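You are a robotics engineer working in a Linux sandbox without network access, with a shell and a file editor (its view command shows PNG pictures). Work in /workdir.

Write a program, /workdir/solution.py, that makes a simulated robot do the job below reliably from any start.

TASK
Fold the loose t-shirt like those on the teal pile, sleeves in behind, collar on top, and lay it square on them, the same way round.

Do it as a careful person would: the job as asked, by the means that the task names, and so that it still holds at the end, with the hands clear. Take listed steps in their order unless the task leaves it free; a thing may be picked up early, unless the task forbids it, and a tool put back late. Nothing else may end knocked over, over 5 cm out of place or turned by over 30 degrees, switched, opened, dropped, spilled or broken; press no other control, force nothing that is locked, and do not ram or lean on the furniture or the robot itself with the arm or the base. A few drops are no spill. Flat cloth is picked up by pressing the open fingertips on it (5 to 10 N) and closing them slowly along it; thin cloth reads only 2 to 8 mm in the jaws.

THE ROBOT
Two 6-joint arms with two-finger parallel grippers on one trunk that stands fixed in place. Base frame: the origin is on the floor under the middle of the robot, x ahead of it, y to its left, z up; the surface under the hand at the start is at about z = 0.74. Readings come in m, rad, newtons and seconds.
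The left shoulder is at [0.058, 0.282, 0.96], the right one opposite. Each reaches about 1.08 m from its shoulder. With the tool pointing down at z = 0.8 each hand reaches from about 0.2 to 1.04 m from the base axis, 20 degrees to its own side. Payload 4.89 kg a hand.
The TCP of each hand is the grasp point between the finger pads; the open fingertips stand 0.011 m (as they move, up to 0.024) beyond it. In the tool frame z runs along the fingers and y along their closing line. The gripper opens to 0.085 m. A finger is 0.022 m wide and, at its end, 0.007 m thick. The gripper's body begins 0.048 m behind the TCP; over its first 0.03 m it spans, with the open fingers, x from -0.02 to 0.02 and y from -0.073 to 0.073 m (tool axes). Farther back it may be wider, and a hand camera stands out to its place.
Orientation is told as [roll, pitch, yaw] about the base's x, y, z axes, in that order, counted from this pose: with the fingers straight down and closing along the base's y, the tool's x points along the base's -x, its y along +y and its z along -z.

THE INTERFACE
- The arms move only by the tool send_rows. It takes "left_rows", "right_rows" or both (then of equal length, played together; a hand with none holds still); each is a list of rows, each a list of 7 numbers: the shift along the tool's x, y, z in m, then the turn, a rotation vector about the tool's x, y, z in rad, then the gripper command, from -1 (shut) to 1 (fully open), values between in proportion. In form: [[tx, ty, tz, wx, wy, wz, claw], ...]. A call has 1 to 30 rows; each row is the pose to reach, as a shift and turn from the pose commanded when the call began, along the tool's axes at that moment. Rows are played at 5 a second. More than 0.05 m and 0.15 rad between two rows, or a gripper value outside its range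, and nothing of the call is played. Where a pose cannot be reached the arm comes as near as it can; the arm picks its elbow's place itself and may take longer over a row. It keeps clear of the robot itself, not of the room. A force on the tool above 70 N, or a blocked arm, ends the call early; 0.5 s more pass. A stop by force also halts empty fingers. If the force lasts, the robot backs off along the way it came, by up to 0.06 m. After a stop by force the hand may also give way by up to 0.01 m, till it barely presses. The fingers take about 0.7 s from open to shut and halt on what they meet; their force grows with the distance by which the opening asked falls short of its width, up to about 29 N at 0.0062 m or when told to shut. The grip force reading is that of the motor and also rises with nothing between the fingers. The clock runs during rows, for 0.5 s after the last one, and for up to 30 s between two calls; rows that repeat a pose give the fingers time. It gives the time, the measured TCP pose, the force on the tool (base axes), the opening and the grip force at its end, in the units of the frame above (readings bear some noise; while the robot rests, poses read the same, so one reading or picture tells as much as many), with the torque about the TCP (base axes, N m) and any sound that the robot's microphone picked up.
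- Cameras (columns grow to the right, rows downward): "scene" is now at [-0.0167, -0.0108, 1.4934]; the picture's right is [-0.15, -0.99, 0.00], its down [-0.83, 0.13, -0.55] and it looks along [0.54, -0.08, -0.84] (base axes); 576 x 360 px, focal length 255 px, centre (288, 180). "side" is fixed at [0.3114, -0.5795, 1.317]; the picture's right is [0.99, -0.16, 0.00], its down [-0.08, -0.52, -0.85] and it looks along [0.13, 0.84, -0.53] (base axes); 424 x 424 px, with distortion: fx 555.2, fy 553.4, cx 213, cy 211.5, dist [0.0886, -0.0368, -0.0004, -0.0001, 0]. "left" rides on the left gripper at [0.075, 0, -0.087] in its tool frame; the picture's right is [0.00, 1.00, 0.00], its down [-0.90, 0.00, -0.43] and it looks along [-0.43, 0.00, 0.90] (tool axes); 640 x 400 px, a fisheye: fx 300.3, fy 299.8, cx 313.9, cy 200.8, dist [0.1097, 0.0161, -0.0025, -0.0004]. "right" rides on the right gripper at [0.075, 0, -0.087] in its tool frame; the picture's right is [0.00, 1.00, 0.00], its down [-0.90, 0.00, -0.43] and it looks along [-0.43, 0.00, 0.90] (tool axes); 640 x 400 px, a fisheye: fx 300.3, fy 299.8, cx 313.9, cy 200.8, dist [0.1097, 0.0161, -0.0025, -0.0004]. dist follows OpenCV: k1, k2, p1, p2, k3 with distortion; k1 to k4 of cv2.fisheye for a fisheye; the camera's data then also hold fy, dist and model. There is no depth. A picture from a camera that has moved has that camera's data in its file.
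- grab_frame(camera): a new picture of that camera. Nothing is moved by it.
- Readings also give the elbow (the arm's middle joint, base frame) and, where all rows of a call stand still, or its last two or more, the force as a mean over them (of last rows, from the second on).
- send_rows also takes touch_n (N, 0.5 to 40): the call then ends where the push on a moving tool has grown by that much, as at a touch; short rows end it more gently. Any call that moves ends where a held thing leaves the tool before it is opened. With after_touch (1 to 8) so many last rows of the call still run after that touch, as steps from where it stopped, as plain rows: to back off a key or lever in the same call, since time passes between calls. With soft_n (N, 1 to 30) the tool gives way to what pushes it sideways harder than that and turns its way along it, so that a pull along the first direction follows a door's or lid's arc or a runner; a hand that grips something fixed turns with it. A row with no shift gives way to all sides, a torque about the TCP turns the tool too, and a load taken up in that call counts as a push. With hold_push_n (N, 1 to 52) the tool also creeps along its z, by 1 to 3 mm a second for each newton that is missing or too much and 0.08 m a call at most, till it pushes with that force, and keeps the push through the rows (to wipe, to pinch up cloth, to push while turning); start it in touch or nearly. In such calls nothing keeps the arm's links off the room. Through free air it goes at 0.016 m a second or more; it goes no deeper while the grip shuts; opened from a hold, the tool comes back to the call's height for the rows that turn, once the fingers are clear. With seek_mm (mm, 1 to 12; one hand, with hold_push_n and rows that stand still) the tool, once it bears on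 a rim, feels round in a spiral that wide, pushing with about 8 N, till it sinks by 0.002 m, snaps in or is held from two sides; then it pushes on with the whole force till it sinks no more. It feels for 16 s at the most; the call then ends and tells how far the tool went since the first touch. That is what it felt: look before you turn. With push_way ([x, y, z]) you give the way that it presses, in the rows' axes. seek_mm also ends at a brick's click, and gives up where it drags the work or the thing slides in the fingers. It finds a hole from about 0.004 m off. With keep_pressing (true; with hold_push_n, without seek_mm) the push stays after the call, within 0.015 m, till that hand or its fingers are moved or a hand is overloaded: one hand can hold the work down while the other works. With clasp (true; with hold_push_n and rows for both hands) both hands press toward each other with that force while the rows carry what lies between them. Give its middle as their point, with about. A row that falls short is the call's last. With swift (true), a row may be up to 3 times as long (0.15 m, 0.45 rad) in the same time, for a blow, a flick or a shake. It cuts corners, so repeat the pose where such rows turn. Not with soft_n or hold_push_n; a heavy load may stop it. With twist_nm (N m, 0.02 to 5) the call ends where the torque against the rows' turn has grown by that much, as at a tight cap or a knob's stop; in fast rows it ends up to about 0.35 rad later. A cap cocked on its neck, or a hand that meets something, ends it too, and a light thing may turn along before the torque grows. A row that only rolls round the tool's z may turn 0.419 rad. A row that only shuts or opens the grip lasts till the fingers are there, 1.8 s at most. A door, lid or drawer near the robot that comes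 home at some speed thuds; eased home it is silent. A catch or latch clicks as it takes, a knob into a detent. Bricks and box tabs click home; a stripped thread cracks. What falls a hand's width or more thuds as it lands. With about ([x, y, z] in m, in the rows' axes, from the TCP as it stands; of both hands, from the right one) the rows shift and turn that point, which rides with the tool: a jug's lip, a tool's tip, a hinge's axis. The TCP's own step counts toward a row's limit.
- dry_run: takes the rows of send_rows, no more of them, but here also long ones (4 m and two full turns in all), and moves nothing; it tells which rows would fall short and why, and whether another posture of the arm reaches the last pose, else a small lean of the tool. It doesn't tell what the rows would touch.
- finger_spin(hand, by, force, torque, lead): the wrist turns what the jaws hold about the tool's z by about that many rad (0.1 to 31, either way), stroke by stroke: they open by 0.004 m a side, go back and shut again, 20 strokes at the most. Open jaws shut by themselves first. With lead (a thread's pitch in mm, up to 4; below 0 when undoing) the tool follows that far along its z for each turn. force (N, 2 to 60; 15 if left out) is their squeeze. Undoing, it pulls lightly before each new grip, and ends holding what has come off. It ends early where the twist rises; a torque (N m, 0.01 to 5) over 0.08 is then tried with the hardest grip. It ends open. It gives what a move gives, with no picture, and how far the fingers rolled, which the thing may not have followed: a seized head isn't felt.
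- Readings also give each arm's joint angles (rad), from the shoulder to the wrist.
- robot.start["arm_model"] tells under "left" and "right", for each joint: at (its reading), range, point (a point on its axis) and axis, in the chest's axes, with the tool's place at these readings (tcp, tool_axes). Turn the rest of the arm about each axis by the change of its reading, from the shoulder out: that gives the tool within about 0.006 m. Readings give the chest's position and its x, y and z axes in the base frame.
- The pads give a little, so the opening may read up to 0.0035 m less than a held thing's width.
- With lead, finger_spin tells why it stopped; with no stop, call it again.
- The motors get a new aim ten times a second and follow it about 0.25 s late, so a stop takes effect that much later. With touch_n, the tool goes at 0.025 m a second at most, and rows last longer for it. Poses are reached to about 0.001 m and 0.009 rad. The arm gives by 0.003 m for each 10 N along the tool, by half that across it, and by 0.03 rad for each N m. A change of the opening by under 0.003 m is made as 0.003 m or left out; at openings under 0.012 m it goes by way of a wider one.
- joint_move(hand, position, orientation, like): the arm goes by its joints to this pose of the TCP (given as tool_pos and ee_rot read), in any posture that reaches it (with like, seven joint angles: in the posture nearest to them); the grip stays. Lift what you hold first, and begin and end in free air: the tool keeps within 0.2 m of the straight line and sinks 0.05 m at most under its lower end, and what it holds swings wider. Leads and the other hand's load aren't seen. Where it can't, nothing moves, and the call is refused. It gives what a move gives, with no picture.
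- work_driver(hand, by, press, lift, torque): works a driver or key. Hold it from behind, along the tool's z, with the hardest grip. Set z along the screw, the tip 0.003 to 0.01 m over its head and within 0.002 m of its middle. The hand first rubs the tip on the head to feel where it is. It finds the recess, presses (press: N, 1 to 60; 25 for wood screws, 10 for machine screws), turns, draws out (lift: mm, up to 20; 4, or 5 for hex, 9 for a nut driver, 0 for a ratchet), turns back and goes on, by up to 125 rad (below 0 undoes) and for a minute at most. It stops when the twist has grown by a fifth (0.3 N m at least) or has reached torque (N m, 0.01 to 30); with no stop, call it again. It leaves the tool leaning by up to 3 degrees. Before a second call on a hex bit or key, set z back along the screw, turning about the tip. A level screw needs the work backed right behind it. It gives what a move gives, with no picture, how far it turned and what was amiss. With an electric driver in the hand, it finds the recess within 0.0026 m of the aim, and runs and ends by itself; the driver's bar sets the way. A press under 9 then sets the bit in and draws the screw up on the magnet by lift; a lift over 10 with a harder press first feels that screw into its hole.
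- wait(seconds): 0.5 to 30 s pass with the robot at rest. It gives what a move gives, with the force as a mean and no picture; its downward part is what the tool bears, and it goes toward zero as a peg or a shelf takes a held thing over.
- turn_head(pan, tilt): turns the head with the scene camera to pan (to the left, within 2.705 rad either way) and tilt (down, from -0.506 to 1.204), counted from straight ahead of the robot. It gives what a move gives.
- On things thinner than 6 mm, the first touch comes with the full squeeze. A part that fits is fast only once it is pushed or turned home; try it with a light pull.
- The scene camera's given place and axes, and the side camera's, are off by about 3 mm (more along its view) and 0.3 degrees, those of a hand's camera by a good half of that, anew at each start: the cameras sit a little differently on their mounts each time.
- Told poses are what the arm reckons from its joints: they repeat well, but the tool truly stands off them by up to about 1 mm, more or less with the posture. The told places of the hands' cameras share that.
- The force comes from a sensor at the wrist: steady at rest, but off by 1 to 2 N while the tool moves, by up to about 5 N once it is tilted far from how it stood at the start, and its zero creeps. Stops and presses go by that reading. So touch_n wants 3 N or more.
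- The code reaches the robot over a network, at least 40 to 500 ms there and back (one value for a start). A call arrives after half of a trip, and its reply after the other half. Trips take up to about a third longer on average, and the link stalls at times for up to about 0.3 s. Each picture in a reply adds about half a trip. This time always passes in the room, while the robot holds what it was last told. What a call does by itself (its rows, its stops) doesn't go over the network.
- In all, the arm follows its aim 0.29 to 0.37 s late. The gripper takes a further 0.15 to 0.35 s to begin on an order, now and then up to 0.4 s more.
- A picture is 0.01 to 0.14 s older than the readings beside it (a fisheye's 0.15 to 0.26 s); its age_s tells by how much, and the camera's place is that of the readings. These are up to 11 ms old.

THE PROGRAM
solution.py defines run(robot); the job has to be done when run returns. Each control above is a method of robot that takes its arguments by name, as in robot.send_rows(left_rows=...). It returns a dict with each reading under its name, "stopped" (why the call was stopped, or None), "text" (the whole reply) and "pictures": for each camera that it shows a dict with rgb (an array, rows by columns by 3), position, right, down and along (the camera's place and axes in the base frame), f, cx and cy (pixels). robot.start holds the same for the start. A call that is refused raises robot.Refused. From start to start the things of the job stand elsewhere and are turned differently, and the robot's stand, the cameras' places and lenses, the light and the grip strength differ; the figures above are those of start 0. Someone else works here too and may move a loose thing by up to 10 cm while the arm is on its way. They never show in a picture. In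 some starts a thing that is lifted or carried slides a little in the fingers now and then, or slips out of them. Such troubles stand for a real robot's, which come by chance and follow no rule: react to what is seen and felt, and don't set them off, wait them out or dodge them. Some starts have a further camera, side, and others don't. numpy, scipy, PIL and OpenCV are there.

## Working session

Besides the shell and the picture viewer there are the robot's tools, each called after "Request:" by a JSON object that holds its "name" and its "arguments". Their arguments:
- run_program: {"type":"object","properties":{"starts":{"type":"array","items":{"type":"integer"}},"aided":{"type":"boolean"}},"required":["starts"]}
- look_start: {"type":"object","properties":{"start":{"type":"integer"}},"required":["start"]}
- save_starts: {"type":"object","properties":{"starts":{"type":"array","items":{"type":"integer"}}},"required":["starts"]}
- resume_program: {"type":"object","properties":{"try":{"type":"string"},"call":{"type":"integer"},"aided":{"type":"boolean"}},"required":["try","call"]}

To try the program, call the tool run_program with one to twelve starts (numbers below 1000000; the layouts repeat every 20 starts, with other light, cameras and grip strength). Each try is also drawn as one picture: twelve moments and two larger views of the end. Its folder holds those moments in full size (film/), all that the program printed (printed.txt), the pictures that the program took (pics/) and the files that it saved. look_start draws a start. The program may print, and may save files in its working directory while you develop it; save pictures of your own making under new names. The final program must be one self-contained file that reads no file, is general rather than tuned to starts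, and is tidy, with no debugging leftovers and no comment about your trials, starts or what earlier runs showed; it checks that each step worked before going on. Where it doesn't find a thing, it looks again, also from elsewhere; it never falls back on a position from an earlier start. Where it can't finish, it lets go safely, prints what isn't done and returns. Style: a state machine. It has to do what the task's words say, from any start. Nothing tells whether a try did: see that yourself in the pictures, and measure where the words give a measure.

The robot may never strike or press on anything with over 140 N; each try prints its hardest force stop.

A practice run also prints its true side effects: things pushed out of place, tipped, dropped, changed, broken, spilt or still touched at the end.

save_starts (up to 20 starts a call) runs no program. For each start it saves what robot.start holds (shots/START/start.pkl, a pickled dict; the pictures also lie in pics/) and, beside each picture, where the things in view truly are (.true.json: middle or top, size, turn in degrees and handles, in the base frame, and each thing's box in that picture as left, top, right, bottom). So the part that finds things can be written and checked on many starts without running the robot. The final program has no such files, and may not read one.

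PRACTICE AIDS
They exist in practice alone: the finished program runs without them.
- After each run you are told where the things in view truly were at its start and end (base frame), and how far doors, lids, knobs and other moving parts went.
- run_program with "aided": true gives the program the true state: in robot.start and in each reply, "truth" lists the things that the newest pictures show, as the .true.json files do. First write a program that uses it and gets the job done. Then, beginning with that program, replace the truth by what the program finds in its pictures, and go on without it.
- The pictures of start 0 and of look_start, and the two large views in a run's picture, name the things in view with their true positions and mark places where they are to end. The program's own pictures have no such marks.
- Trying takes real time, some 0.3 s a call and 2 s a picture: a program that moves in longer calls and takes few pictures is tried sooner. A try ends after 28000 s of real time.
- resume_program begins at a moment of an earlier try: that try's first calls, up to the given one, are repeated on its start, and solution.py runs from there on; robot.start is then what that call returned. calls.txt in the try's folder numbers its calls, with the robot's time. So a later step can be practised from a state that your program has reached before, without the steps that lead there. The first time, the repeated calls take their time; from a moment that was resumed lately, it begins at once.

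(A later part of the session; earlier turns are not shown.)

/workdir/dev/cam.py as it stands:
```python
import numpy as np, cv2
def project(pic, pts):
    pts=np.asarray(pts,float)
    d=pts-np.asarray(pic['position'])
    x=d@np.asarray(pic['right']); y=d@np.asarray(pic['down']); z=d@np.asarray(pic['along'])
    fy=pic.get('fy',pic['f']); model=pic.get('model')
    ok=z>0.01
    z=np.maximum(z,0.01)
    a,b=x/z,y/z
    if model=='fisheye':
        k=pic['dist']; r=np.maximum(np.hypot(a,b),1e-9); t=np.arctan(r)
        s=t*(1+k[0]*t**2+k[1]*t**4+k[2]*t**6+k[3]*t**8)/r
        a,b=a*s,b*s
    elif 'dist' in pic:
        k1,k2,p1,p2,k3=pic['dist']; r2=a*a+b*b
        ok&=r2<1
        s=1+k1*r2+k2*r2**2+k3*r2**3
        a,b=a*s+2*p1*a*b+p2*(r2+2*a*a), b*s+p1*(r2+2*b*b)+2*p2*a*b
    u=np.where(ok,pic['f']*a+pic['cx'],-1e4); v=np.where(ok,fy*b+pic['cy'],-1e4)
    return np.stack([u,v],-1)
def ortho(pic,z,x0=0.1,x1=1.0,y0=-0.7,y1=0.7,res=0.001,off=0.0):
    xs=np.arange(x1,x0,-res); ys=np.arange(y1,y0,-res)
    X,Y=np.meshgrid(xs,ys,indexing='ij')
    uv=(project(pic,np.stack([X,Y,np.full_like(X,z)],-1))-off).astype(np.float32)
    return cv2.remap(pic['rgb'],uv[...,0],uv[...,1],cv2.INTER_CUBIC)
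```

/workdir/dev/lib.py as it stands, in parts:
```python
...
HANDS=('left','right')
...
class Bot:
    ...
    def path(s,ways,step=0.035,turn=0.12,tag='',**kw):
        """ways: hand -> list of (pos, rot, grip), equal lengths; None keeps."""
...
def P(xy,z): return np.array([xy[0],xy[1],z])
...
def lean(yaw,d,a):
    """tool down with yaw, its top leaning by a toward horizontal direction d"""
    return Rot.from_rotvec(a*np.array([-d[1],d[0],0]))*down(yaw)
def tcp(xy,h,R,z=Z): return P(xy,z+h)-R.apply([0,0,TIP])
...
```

View /workdir/pics/o.png

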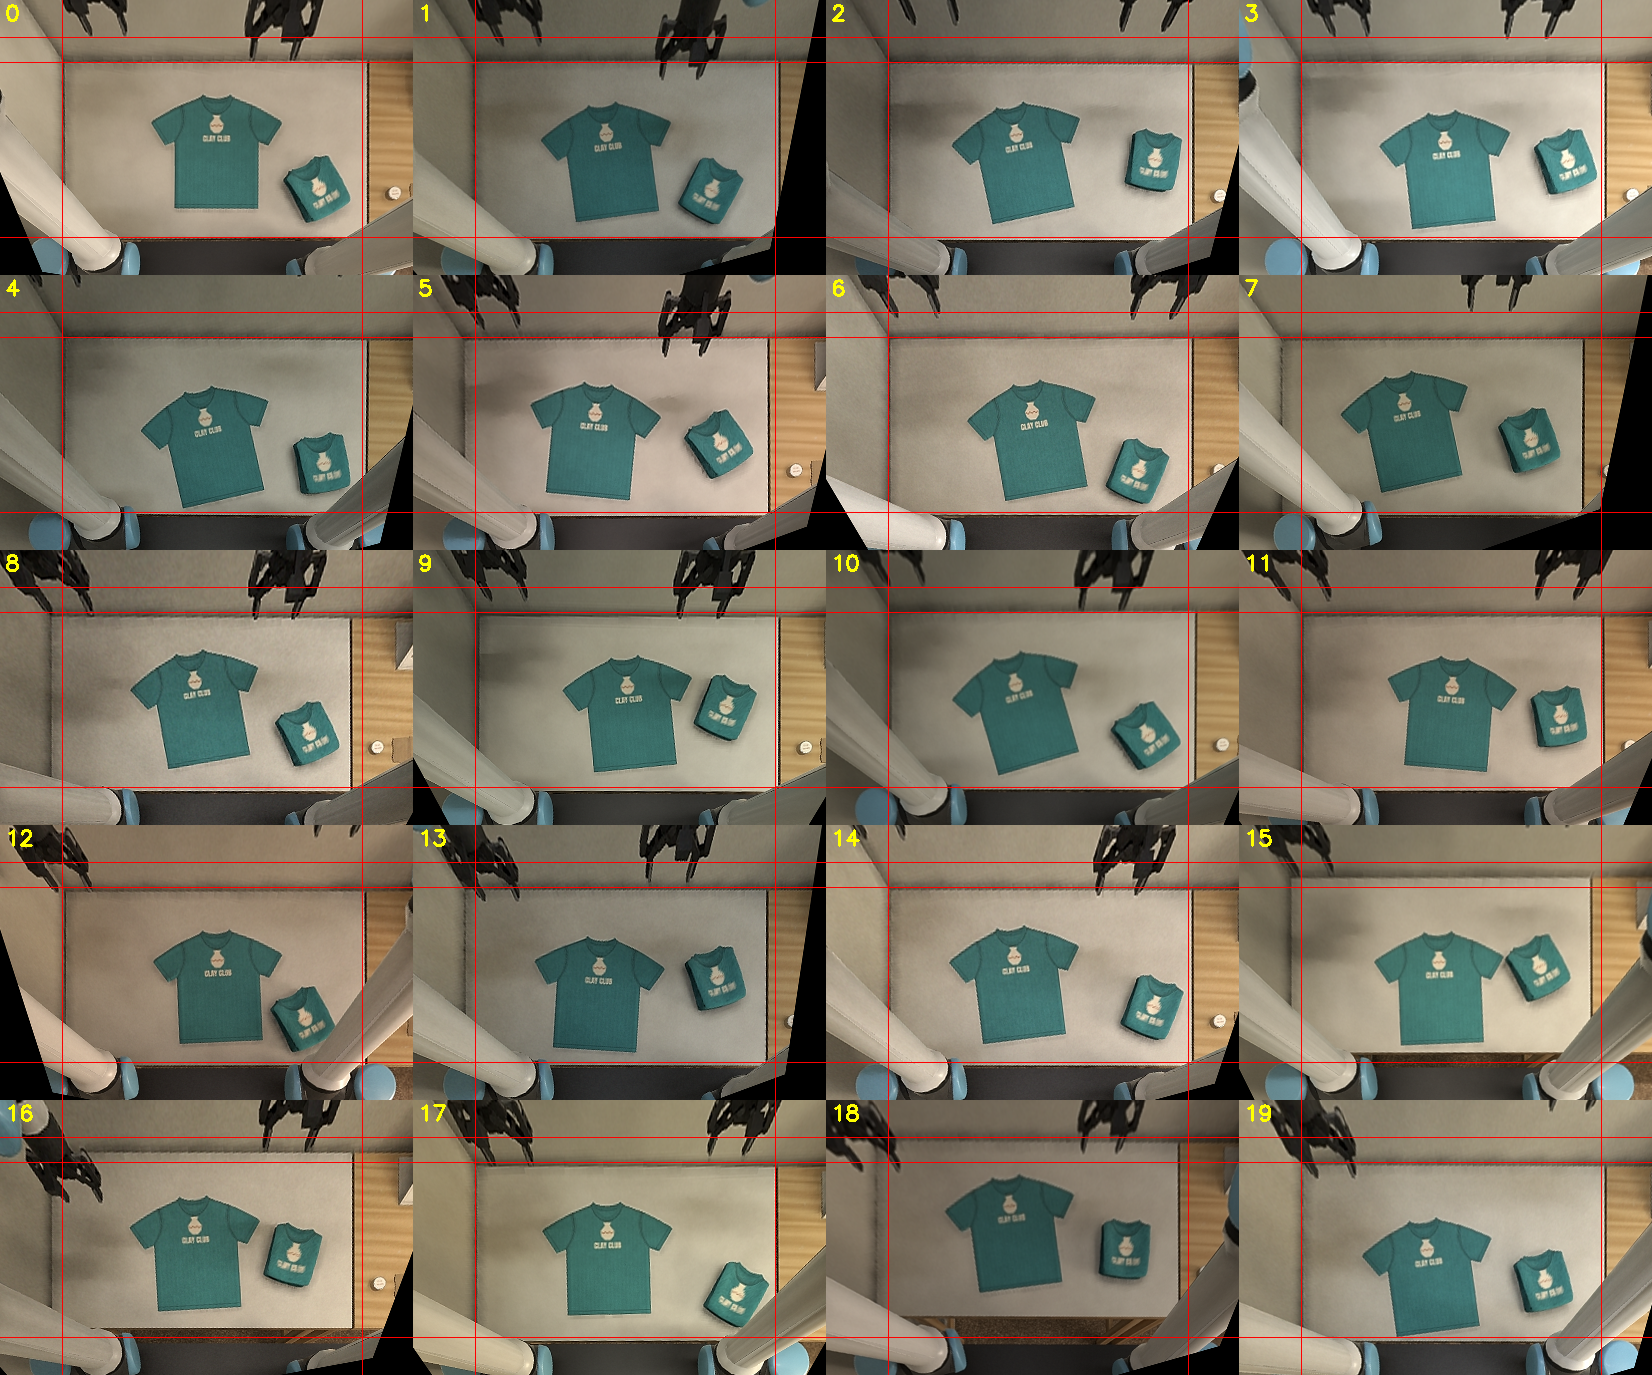

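```bash
cd /workdir; python3 - <<'EOF'
import json,numpy as np,cv2
p=json.load(open('runs/004_start0/pics/003_scene.json')); print(p)
im=cv2.imread('runs/004_start0/pics/003_scene.png')
cv2.imwrite('pics/o.png',cv2.resize(np.vstack([im[140:200,120:220],im[140:200,370:470]]),None,fx=8,fy=8,interpolation=cv2.INTER_CUBIC))
EOF
cat > dev/e5.py <<'EOF'
import re
def rows_to(b,h,poses):
    p0,r0=b.pose(h); inv=r0.inv()
    return [[*map(float,inv.apply(p-p0)),*map(float,(inv*r).as_rotvec()),-1] for p,r in poses]
def run(robot):
    b=Bot(robot); sg={'left':1,'right':-1}
    def pose(h,c,yaw,z,lat,a,out):
        u=np.array([np.cos(yaw),np.sin(yaw)]); v=np.array([-u[1],u[0]])
        R=Rot.from_rotvec(a*np.array([u[1],-u[0],0]))*lean(yaw-sg[h]*np.pi/2,sg[h]*v,out)
        return (tcp(c+sg[h]*lat*v,z,R),R)
    b.path({h:[(*pose(h,np.array([0.45,-0.15]),0,0.25,0.1,0,0),0)] for h in HANDS},step=0.045,turn=0.14)
    def test(L):
        r=robot.dry_run(**{h+'_rows':rows_to(b,h,[x[h] for x in L]) for h in HANDS})
        t=r['text']; s=''
        for part in t.split('\n'):
            m=re.match(r'(\w)\w+ hand would fall short: row ([\d, ]+) \(row \d+: ([^;]*);',part)
            if m: s+=m[1]+m[2].replace(', ','')+('O' if 'other arm' in m[3] else 'B' if 'body' in m[3] else 'J'+m[3][6] if 'joint' in m[3] else '?'+m[3])
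        return s or 'ok'
    for name,pc,py in (('s17',(0.364,-0.437),-29),('s6',(0.353,-0.385),-22),('s1',(0.366,-0.332),-28),('s14',(0.409,-0.44),-20),('s4',(0.385,-0.423),11),('s10',(0.392,-0.406),36),('s12',(0.365,-0.353),28),('s9',(0.51,-0.387),-22),('s2',(0.492,-0.442),-9),('s15',(0.562,-0.34),29)):
        py=np.radians(py); pu=np.array([np.cos(py),np.sin(py)]); e=np.array(pc)-0.1145*pu
        print(name,'far ',[ (al,test([{'left':pose('left',e+0.27*pu,py,0.29,0.08,al,0),'right':pose('right',e+0.27*pu,py,0.29,0.08,0.3,0)}])) for al in (0.3,0.6,0.8,1.0,1.2)])
        for al in (0.0,0.3,0.6):
            print(name,'near left',al,[ (ar,test([{'left':pose('left',e+0.005*pu,py,0.052,0.08,al,0),'right':pose('right',e+0.005*pu,py,0.052,0.08,ar,0)}])) for ar in (0.5,0.25,0,-0.15,-0.3,-0.5)])
EOF
cat dev/cam.py dev/lib.py dev/e5.py > solution.py
```

```text
{'position': [0.0074, 0.0, 1.5521], 'right': [0.0007, -1.0, 0.0], 'down': [-0.2972, -0.0002, -0.9548], 'along': [0.9548, 0.0007, -0.2972], 'f': 255.0, 'cx': 288.0, 'cy': 180.0, 'age_s': 0.131}
```

Request:
{"name": "run_program", "arguments": {"starts": [17]}}

```text
start 17: the program ran to its end; ended at 102 s after 231 calls; force stops 0; side effects: none; picture: runs/008_start17/film.png
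truly, at the start (base frame, m): teal t-shirt middle [0.526, 0.066, 0.742], its own corners (two of the hem, then the upper outer ends) [[0.291, 0.228, 0.742], [0.298, -0.105, 0.742], [0.646, -0.184, 0.743], [0.636, 0.321, 0.743]], the middle of its top edge [0.729, 0.07, 0.742], 100% lying open; folded teal t-shirt middle [0.364, -0.437, 0.771], turned -119.0 degrees; folded teal t-shirt middle [0.372, -0.434, 0.75], turned -122.0 degrees
truly, at the end (base frame, m): teal t-shirt middle [0.526, 0.066, 0.742], its own corners (two of the hem, then the upper outer ends) [[0.291, 0.228, 0.742], [0.298, -0.105, 0.742], [0.646, -0.184, 0.743], [0.636, 0.321, 0.743]], the middle of its top edge [0.729, 0.07, 0.742], 100% lying open; folded teal t-shirt middle [0.364, -0.437, 0.771], turned -119.0 degrees; folded teal t-shirt middle [0.372, -0.434, 0.75], turned -122.0 degrees
(-0.5, 'ok')]
s4 far  [(0.3, 'ok'), (0.6, 'ok'), (0.8, 'ok'), (1.0, 'ok'), (1.2, 'ok')]
s4 near left 0.0 [(0.5, 'l1Or1B'), (0.25, 'l1Or1B'), (0, 'l1Or1O'), (-0.15, 'l1Or1O'), (-0.3, 'l1O'), (-0.5, 'l1Or1O')]
s4 near left 0.3 [(0.5, 'l1Or1B'), (0.25, 'l1Or1B'), (0, 'l1Or1O'), (-0.15, 'l1Or1O'), (-0.3, 'l1Or1O'), (-0.5, 'l1Or1O')]
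s4 near left 0.6 [(0.5, 'l1Or1B'), (0.25, 'l1Or1O'), (0, 'l1Or1O'), (-0.15, 'l1Or1O'), (-0.3, 'l1Or1O'), (-0.5, 'l1Or1O')]
s10 far  [(0.3, 'ok'), (0.6, 'l1O'), (0.8, 'l1O'), (1.0, 'ok'), (1.2, 'ok')]
s10 near left 0.0 [(0.5, 'l1Or1O'), (0.25, 'l1Or1O'), (0, 'l1O'), (-0.15, 'l1O'), (-0.3, 'l1O'), (-0.5, 'l1O')]
s10 near left 0.3 [(0.5, 'l1Or1O'), (0.25, 'l1Or1O'), (0, 'l1Or1O'), (-0.15, 'l1O'), (-0.3, 'l1Or1O'), (-0.5, 'l1Or1O')]
s10 near left 0.6 [(0.5, 'l1Or1O'), (0.25, 'l1Or1O'), (0, 'l1Or1O'), (-0.15, 'l1Or1O'), (-0.3, 'l1Or1O'), (-0.5, 'l1Or1O')]
s12 far  [(0.3, 'ok'), (0.6, 'ok'), (0.8, 'ok'), (1.0, 'ok'), (1.2, 'ok')]
s12 near left 0.0 [(0.5, 'l1Or1B'), (0.25, 'l1Or1B'), (0, 'l1Or1O'), (-0.15, 'l1Or1O'), (-0.3, 'l1O'), (-0.5, 'l1Or1O')]
s12 near left 0.3 [(0.5, 'l1Or1B'), (0.25, 'l1Or1O'), (0, 'l1Or1O'), (-0.15, 'l1Or1O'), (-0.3, 'l1Or1O'), (-0.5, 'l1Or1O')]
s12 near left 0.6 [(0.5, 'l1Or1J3'), (0.25, 'l1Or1B'), (0, 'l1Or1O'), (-0.15, 'l1Or1O'), (-0.3, 'l1Or1O'), (-0.5, 'l1Or1O')]
s9 far  [(0.3, 'l1J3'), (0.6, 'ok'), (0.8, 'ok'), (1.0, 'ok'), (1.2, 'ok')]
s9 near left 0.0 [(0.5, 'r1B'), (0.25, 'r1B'), (0, 'ok'), (-0.15, 'ok'), (-0.3, 'ok'), (-0.5, 'ok')]
s9 near left 0.3 [(0.5, 'r1B'), (0.25, 'r1B'), (0, 'ok'), (-0.15, 'ok'), (-0.3, 'ok'), (-0.5, 'ok')]
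s9 near left 0.6 [(0.5, 'r1B'), (0.25, 'r1B'), (0, 'ok'), (-0.15, 'ok'), (-0.3, 'ok'), (-0.5, 'ok')]
s2 far  [(0.3, 'l1J3'), (0.6, 'l1J3'), (0.8, 'ok'), (1.0, 'ok'), (1.2, 'ok')]
s2 near left 0.0 [(0.5, 'r1B'), (0.25, 'r1B'), (0, 'ok'), (-0.15, 'ok'), (-0.3, 'ok'), (-0.5, 'ok')]
s2 near left 0.3 [(0.5, 'l1Or1B'), (0.25, 'r1B'), (0, 'ok'), (-0.15, 'ok'), (-0.3, 'ok'), (-0.5, 'ok')]
s2 near left 0.6 [(0.5, 'l1Or1B'), (0.25, 'l1Or1O'), (0, 'l1Or1O'), (-0.15, 'l1Or1O'), (-0.3, 'l1Or1O'), (-0.5, 'l1Or1O')]
s15 far  [(0.3, 'ok'), (0.6, 'ok'), (0.8, 'ok'), (1.0, 'ok'), (1.2, 'ok')]
s15 near left 0.0 [(0.5, 'ok'), (0.25, 'ok'), (0, 'ok'), (-0.15, 'ok'), (-0.3, 'l1O'), (-0.5, 'ok')]
s15 near left 0.3 [(0.5, 'ok'), (0.25, 'l1O'), (0, 'l1O'), (-0.15, 'l1O'), (-0.3, 'ok'), (-0.5, 'ok')]
s15 near left 0.6 [(0.5, 'l1O'), (0.25, 'l1O'), (0, 'l1O'), (-0.15, 'ok'), (-0.3, 'ok'), (-0.5, 'ok')]
```

```bash
cd /workdir; cat runs/008*/printed.txt | tr -d "'"
```

```text
               t=3.3 wall=3 | l [ 0.4501 -0.0506  1.014 ] F[0.4 0.7 0.7] w=0.0000 gf=15.8 | r [ 0.4498 -0.2498  1.0143] F[ 0.  -0.1  0.4] w=0.0000 gf=16.3 
s17 far  [(0.3, l1J3), (0.6, ok), (0.8, ok), (1.0, ok), (1.2, ok)]
s17 near left 0.0 [(0.5, l1Or1B), (0.25, l1Or1B), (0, r1B), (-0.15, r1B), (-0.3, ok), (-0.5, ok)]
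s17 near left 0.3 [(0.5, l1Or1B), (0.25, r1B), (0, l1Or1B), (-0.15, l1Or1B), (-0.3, l1Or1O), (-0.5, l1Or1O)]
s17 near left 0.6 [(0.5, l1Or1B), (0.25, l1Or1B), (0, l1Or1B), (-0.15, l1Or1B), (-0.3, l1Or1O), (-0.5, l1Or1O)]
s6 far  [(0.3, ok), (0.6, ok), (0.8, ok), (1.0, ok), (1.2, ok)]
s6 near left 0.0 [(0.5, l1Or1B), (0.25, l1Or1B), (0, r1B), (-0.15, r1B), (-0.3, ok), (-0.5, ok)]
s6 near left 0.3 [(0.5, r1B), (0.25, r1B), (0, l1Or1B), (-0.15, l1Or1B), (-0.3, l1Or1O), (-0.5, l1Or1O)]
s6 near left 0.6 [(0.5, l1Or1B), (0.25, l1Or1B), (0, l1Or1B), (-0.15, l1Or1B), (-0.3, l1Or1O), (-0.5, l1Or1O)]
s1 far  [(0.3, ok), (0.6, ok), (0.8, ok), (1.0, ok), (1.2, ok)]
s1 near left 0.0 [(0.5, r1B), (0.25, r1B), (0, r1B), (-0.15, r1B), (-0.3, ok), (-0.5, ok)]
s1 near left 0.3 [(0.5, r1B), (0.25, r1B), (0, r1B), (-0.15, r1B), (-0.3, ok), (-0.5, ok)]
s1 near left 0.6 [(0.5, r1B), (0.25, r1B), (0, r1B), (-0.15, r1B), (-0.3, ok), (-0.5, ok)]
s14 far  [(0.3, l1J3), (0.6, ok), (0.8, ok), (1.0, ok), (1.2, ok)]
s14 near left 0.0 [(0.5, l1Or1B), (0.25, r1B), (0, r1B), (-0.15, ok), (-0.3, ok), (-0.5, ok)]
s14 near left 0.3 [(0.5, l1Or1B), (0.25, l1Or1B), (0, l1Or1B), (-0.15, l1Or1O), (-0.3, ok), (-0.5, l1Or1O)]
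s14 near left 0.6 [(0.5, l1Or1B), (0.25, l1Or1B), (0, l1Or1B), (-0.15, l1Or1O), (-0.3, l1Or1O), (-0.5, ok)]
s4 far  [(0.3, ok), (0.6, ok), (0.8, ok), (1.0, ok), (1.2, ok)]
s4 near left 0.0 [(0.5, l1Or1B), (0.25, l1Or1B), (0, l1Or1O), (-0.15, l1Or1O), (-0.3, l1O), (-0.5, l1Or1O)]
s4 near left 0.3 [(0.5, l1Or1B), (0.25, l1Or1B), (0, l1Or1O), (-0.15, l1Or1O), (-0.3, l1Or1O), (-0.5, l1Or1O)]
s4 near left 0.6 [(0.5, l1Or1B), (0.25, l1Or1O), (0, l1Or1O), (-0.15, l1Or1O), (-0.3, l1Or1O), (-0.5, l1Or1O)]
s10 far  [(0.3, ok), (0.6, l1O), (0.8, l1O), (1.0, ok), (1.2, ok)]
s10 near left 0.0 [(0.5, l1Or1O), (0.25, l1Or1O), (0, l1O), (-0.15, l1O), (-0.3, l1O), (-0.5, l1O)]
s10 near left 0.3 [(0.5, l1Or1O), (0.25, l1Or1O), (0, l1Or1O), (-0.15, l1O), (-0.3, l1Or1O), (-0.5, l1Or1O)]
s10 near left 0.6 [(0.5, l1Or1O), (0.25, l1Or1O), (0, l1Or1O), (-0.15, l1Or1O), (-0.3, l1Or1O), (-0.5, l1Or1O)]
s12 far  [(0.3, ok), (0.6, ok), (0.8, ok), (1.0, ok), (1.2, ok)]
s12 near left 0.0 [(0.5, l1Or1B), (0.25, l1Or1B), (0, l1Or1O), (-0.15, l1Or1O), (-0.3, l1O), (-0.5, l1Or1O)]
s12 near left 0.3 [(0.5, l1Or1B), (0.25, l1Or1O), (0, l1Or1O), (-0.15, l1Or1O), (-0.3, l1Or1O), (-0.5, l1Or1O)]
s12 near left 0.6 [(0.5, l1Or1J3), (0.25, l1Or1B), (0, l1Or1O), (-0.15, l1Or1O), (-0.3, l1Or1O), (-0.5, l1Or1O)]
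s9 far  [(0.3, l1J3), (0.6, ok), (0.8, ok), (1.0, ok), (1.2, ok)]
s9 near left 0.0 [(0.5, r1B), (0.25, r1B), (0, ok), (-0.15, ok), (-0.3, ok), (-0.5, ok)]
s9 near left 0.3 [(0.5, r1B), (0.25, r1B), (0, ok), (-0.15, ok), (-0.3, ok), (-0.5, ok)]
s9 near left 0.6 [(0.5, r1B), (0.25, r1B), (0, ok), (-0.15, ok), (-0.3, ok), (-0.5, ok)]
s2 far  [(0.3, l1J3), (0.6, l1J3), (0.8, ok), (1.0, ok), (1.2, ok)]
s2 near left 0.0 [(0.5, r1B), (0.25, r1B), (0, ok), (-0.15, ok), (-0.3, ok), (-0.5, ok)]
s2 near left 0.3 [(0.5, l1Or1B), (0.25, r1B), (0, ok), (-0.15, ok), (-0.3, ok), (-0.5, ok)]
s2 near left 0.6 [(0.5, l1Or1B), (0.25, l1Or1O), (0, l1Or1O), (-0.15, l1Or1O), (-0.3, l1Or1O), (-0.5, l1Or1O)]
s15 far  [(0.3, ok), (0.6, ok), (0.8, ok), (1.0, ok), (1.2, ok)]
s15 near left 0.0 [(0.5, ok), (0.25, ok), (0, ok), (-0.15, ok), (-0.3, l1O), (-0.5, ok)]
s15 near left 0.3 [(0.5, ok), (0.25, l1O), (0, l1O), (-0.15, l1O), (-0.3, ok), (-0.5, ok)]
s15 near left 0.6 [(0.5, l1O), (0.25, l1O), (0, l1O), (-0.15, ok), (-0.3, ok), (-0.5, ok)]
```

View /workdir/pics/o.png

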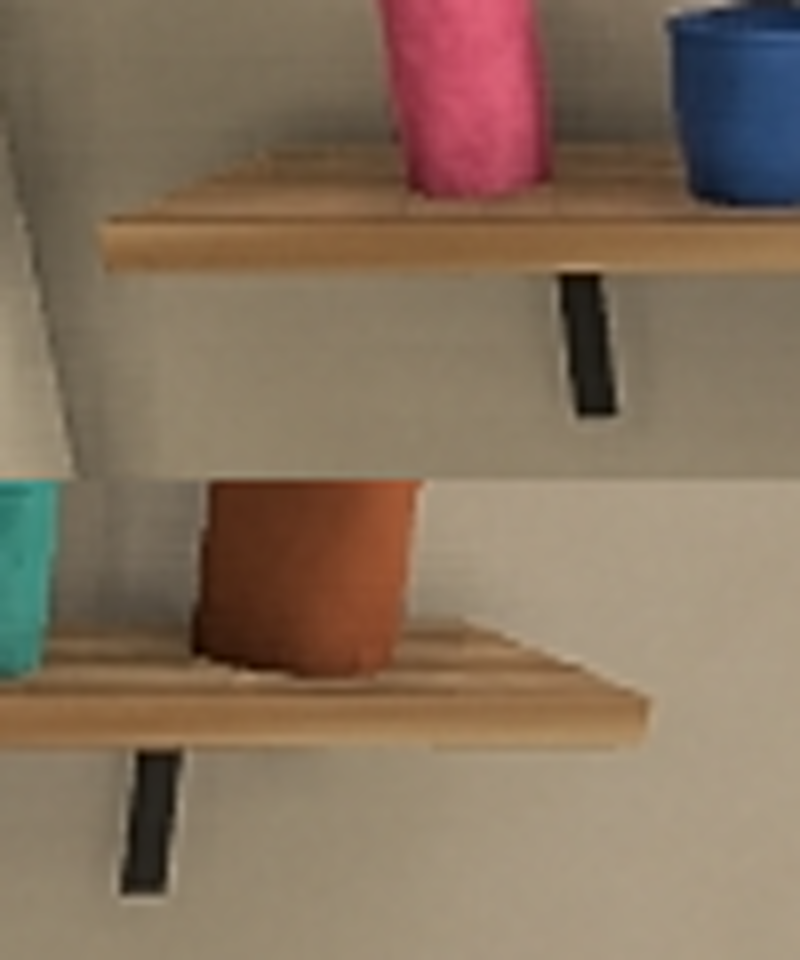

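```bash
cd /workdir; cat > dev/p_see.py <<'EOF'
import numpy as np
import cv2
from scipy import ndimage, optimize
from scipy.spatial import cKDTree
from scipy.spatial.transform import Rotation

HANDS = ("left", "right")
SIDE = {"left": 1, "right": -1}
TABLE = 0.74
CELL = 0.002
GRID_X = np.arange(0.10, 1.06, CELL)
GRID_Y = np.arange(-0.72, 0.70, CELL)
GRID = np.stack(np.meshgrid(GRID_X, GRID_Y, indexing="ij"), -1)


class Frame:
    """A frame on the table: 'along' runs from hem to collar, 'across' to the left."""

    def __init__(self, origin, yaw):
        self.origin, self.yaw = np.asarray(origin, float), float(yaw)
        self.u = np.array([np.cos(yaw), np.sin(yaw)])
        self.v = np.array([-np.sin(yaw), np.cos(yaw)])

    def at(self, along, across):
        return self.origin + along * self.u + across * self.v

    def world(self, local):
        return self.origin + np.asarray(local) @ np.array([self.u, self.v])

    def local(self, points):
        return (np.asarray(points) - self.origin) @ np.array([self.u, self.v]).T

    def moved(self, along, across, turn=0.0):
        return Frame(self.at(along, across), self.yaw + turn)


def project(pic, points):
    """Pixel positions of base-frame points; far outside the picture if behind it."""
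    d = np.asarray(points, float) - pic["position"]
    depth = d @ pic["along"]
    front = depth > 0.01
    depth = np.maximum(depth, 0.01)
    a, b = d @ pic["right"] / depth, d @ pic["down"] / depth
    if pic.get("model") == "fisheye":
        r = np.maximum(np.hypot(a, b), 1e-9)
        t = np.arctan(r)
        scale = t * (1 + sum(k * t ** (2 * i + 2) for i, k in enumerate(pic["dist"]))) / r
        a, b = a * scale, b * scale
    pixels = np.stack([pic["f"] * a + pic["cx"], pic.get("fy", pic["f"]) * b + pic["cy"]], -1)
    return np.where(front[..., None], pixels, -1e4).astype(np.float32)


def resample(pic, image, xy, z):
    uv = project(pic, np.concatenate([xy, np.full(xy.shape[:-1] + (1,), z)], -1))
    return cv2.remap(image.astype(np.float32), uv[..., 0], uv[..., 1], cv2.INTER_LINEAR)


def tealness(pic):
    """Above zero on teal cloth, below zero elsewhere."""
    r, g, b = np.moveaxis(cv2.GaussianBlur(pic["rgb"].astype(np.float32), (0, 0), 0.8), -1, 0)
    return np.minimum((g - r) / (g + r + 12) - 0.085, 1.16 - b / (g + 2))


def free_view(pic, pose):
    """The pixels of a picture that the camera's own gripper does not cover."""
    free = np.zeros(pic["rgb"].shape[:2], np.uint8)
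    free[3:-3, 3:-3] = 1
    if pose is not None:
        position, rotation = pose
        section = [(x * w, y * h, z) for z, w, h in ((0.026, 0.013, 0.056), (-0.03, 0.024, 0.08), (-0.07, 0.03, 0.08))
                   for x in (-1, 1) for y in np.linspace(-1, 1, 7)]
        hull = cv2.convexHull(project(pic, position + rotation.apply(section)).astype(np.int32))
        cv2.fillConvexPoly(free, hull, 0)
    return free


class TopView:
    """Pictures merged into one map of the cloth, as seen from above at height z."""

    def __init__(self, shots, z):
        total, weight = np.zeros(GRID.shape[:2]), np.zeros(GRID.shape[:2])
        for pic, pose in shots:
            distance = np.hypot(np.linalg.norm(GRID - pic["position"][:2], axis=-1), pic["position"][2] - z)
            w = (resample(pic, free_view(pic, pose), GRID, z) > 0.99) / distance ** 8
            total += w * np.clip(resample(pic, tealness(pic), GRID, z), -0.1, 0.1)
            weight += w
        self.known = weight > 0
        cloth = ndimage.binary_opening(total > 0, iterations=2)
        self.cloth = ndimage.binary_fill_holes(cloth)

    def pieces(self):
        """Masks of the separate pieces of cloth, the largest first; touching ones are split."""
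        depth = ndimage.distance_transform_edt(self.cloth) * CELL
        cores, count = ndimage.label(depth > 0.028)
        if not count:
            return []
        _, nearest = ndimage.distance_transform_edt(cores == 0, return_indices=True)
        owner = cores[tuple(nearest)] * self.cloth
        found = []
        for k in range(1, count + 1):
            parts, _ = ndimage.label(owner == k)
            found.append(parts == parts[cores == k][0])
        return sorted((m for m in found if m.sum() * CELL ** 2 > 0.012), key=lambda m: -m.sum())

    def outline(self, mask):
        """The points of a piece's border that were really seen to be its edge."""
        border = mask & ~ndimage.binary_erosion(self.cloth)
        return GRID[border & ndimage.binary_erosion(self.known, iterations=2)]

    def whole(self, mask):
        return not (ndimage.binary_dilation(mask, iterations=2) & ~self.known).any()


def mirror_frame(mask, outline):
    """The frame on a flat t-shirt's mirror axis with its origin on the hem, and the mean mismatch."""
    centre, tree = GRID[mask].mean(0), cKDTree(outline)

    def mismatch(p):
        frame = Frame(centre, p[0]).moved(0, p[1])
        return np.minimum(tree.query(frame.world(frame.local(outline[::4]) * [1, -1]))[0], 0.03).mean()

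    first = min(np.radians(np.arange(-90, 90, 3)), key=lambda yaw: mismatch([yaw, 0]))
    best = optimize.minimize(mismatch, [first, 0], method="Nelder-Mead",
                             options={"initial_simplex": [[first, 0], [first + 0.03, 0], [first, 0.005]], "xatol": 3e-4})
    frame = Frame(centre, best.x[0]).moved(0, best.x[1])
    points = frame.local(outline)
    if points[np.argmax(np.abs(points[:, 1])), 0] < 0:
        frame, points = frame.moved(0, 0, np.pi), -points
    hem = points[(points[:, 0] < 0) & (np.abs(points[:, 1]) < 0.1), 0]
    return frame.moved(np.median(hem), 0), best.fun


def box_of(mask, outline, yaw):
    """The rectangle through a piece's two long sides, near a given yaw: frame in its middle, length, width."""
    frame = Frame(GRID[mask].mean(0), yaw)
    for _ in range(3):
        points = frame.local(outline)
        low, high = points[:, 0].min(), points[:, 0].max()
        middle = np.abs(points[:, 0] - (low + high) / 2) < 0.33 * (high - low)
        sides = [np.polyfit(*points[middle & (sign * points[:, 1] > 0)].T, 1) for sign in (1, -1)]
        slope, offset = np.mean(sides, 0)
        frame = frame.moved(0, offset, np.arctan(slope))
    along = frame.local(outline)[:, 0]
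    low, high = np.percentile(along, [1, 99.5])
    return frame.moved((low + high) / 2, 0), high - low, sides[0][1] - sides[1][1]


def collar_yaw(mask):
    """The direction of the side of a folded shirt's bounding box that has the neck's notch."""
    points = GRID[mask]
    centre, _, angle = cv2.minAreaRect(points.astype(np.float32))

    def notch(yaw):
        along, across = Frame(centre, yaw).local(points).T
        reach = [along[(across > a) & (across < b)].max(initial=0)
                 for a, b in ((-0.07, -0.03), (-0.012, 0.012), (0.03, 0.07))]
        return min(reach[0], reach[2]) - reach[1]

    yaw = max(np.radians(angle + 90 * np.arange(4)), key=notch)
    return np.arctan2(np.sin(yaw), np.cos(yaw))


def register(model, frame, outline):
    """Shifts and turns a frame till the model points, given in it, lie on an outline."""
    tree = cKDTree(outline)
    for scale in (0.02, 0.004):
        fit = optimize.least_squares(lambda p: tree.query(frame.moved(*p).world(model))[0], np.zeros(3),
                                     loss="cauchy", f_scale=scale, diff_step=None, x_scale=[0.01, 0.01, 0.05])
        frame = frame.moved(*fit.x)
    return frame, tree.query(frame.world(model))[0]
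EOF
cat > dev/t2.py <<'EOF'
exec(open('dev/p_see.py').read())
import pickle,json,time
outs=[]
for i in range(20):
    s=pickle.load(open(f'shots/{i}/start.pkl','rb'))
    T=json.load(open(f'shots/{i}/pics/000_scene.true.json'))['things']
    t0=time.time()
    v=TopView([(s['pictures']['scene'],None)],0.743); P=v.pieces()
    fr,err=mirror_frame(P[0],v.outline(P[0]))
    c=np.array(T[0]['own_corners'])[:,:2]; hem=c[:2].mean(0); u=np.array(T[0]['neck'][:2])-hem
    v2=TopView([(s['pictures']['scene'],None)],0.775); P2=v2.pieces()
    y=collar_yaw(P2[1]); pf,L,W=box_of(P2[1],v2.outline(P2[1]),y)
    print(i,[round(m.sum()*CELL**2,3) for m in P],np.round((fr.origin-hem)*1000),round(np.degrees(fr.yaw-np.arctan2(u[1],u[0])),1),round(err*1000,1),'pile',np.round((pf.origin-T[1]['centre'][:2])*1000),round(np.degrees(pf.yaw)-T[1]['yaw']-90,1),round(L,3),round(W,3),round(time.time()-t0,1))
    o=np.zeros(GRID.shape[:2]+(3,),np.uint8); o[v.known]=60; o[v.cloth]=255
    for k,m in enumerate(P): o[m]=[(0,200,0),(200,0,0),(0,0,200),(0,200,200)][k%4]
    outs.append(cv2.resize(o[::-1,::-1],None,fx=.5,fy=.5))
cv2.imwrite('pics/o.png',np.vstack([np.hstack(outs[j:j+5]) for j in range(0,20,5)]))
EOF
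python3 dev/t2.py
```

```text
0 [np.float64(0.157), np.float64(0.043)] [11. -2.] 0.4 0.9 pile [3. 2.] -0.4 0.217 0.191 0.2
1 [np.float64(0.161), np.float64(0.043)] [9. 3.] 0.5 1.0 pile [3. 9.] 0.2 0.225 0.182 0.2
2 [np.float64(0.159), np.float64(0.044)] [3. 1.] -0.2 1.1 pile [-8.  5.] -0.8 0.224 0.187 0.2
3 [np.float64(0.16), np.float64(0.044)] [6. 4.] 0.2 1.0 pile [-3.  7.] -0.8 0.219 0.195 0.2
4 [np.float64(0.16), np.float64(0.044)] [3. 2.] -0.4 0.9 pile [-7.  7.] -1.1 0.221 0.193 0.2
5 [np.float64(0.158), np.float64(0.044)] [ 1. -1.] 0.3 0.9 pile [-6.  1.] -0.7 0.217 0.195 0.2
6 [np.float64(0.158), np.float64(0.042)] [5. 3.] 0.0 1.0 pile [-4.  8.] -0.5 0.222 0.182 0.2
7 [np.float64(0.157), np.float64(0.044), np.float64(0.012)] [ 3. -8.] -0.0 1.0 pile [-7. -4.] -0.4 0.22 0.191 0.2
8 [np.float64(0.155), np.float64(0.042)] [-2.  7.] 0.1 1.2 pile [-12.  15.] 0.0 0.214 0.189 0.2
9 [np.float64(0.157), np.float64(0.042)] [-3.  0.] -0.2 0.9 pile [-15.   8.] -1.2 0.226 0.18 0.2
10 [np.float64(0.157), np.float64(0.045)] [ 7. -1.] -0.0 1.3 pile [-1. -3.] -1.3 0.217 0.196 0.2
11 [np.float64(0.153), np.float64(0.042)] [2. 3.] 0.1 1.0 pile [-11.  12.] -0.4 0.216 0.187 0.2
12 [np.float64(0.152), np.float64(0.041)] [3. 1.] -0.0 1.1 pile [-8.  6.] -0.5 0.213 0.187 0.2
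13 [np.float64(0.158), np.float64(0.044)] [2. 2.] -0.1 0.9 pile [-9.  6.] -1.0 0.222 0.193 0.2
14 [np.float64(0.156), np.float64(0.042)] [2. 1.] 0.1 1.0 pile [-8.  8.] -0.9 0.222 0.183 0.2
15 [np.float64(0.153), np.float64(0.042)] [5. 4.] -0.0 0.9 pile [-9.  9.] -1.0 0.214 0.188 0.2
16 [np.float64(0.156), np.float64(0.042)] [2. 3.] -0.1 0.9 pile [-11.  10.] -0.1 0.222 0.179 0.2
17 [np.float64(0.156), np.float64(0.041)] [-0.  5.] 0.2 1.0 pile [-9. 15.] -0.4 0.221 0.18 0.2
18 [np.float64(0.153), np.float64(0.042)] [1. 4.] 0.0 1.3 pile [-18.   9.] -0.5 0.219 0.182 0.2
19 [np.float64(0.157), np.float64(0.043)] [-1.  3.] -0.2 0.9 pile [-11.   6.] -0.4 0.217 0.189 0.2
```

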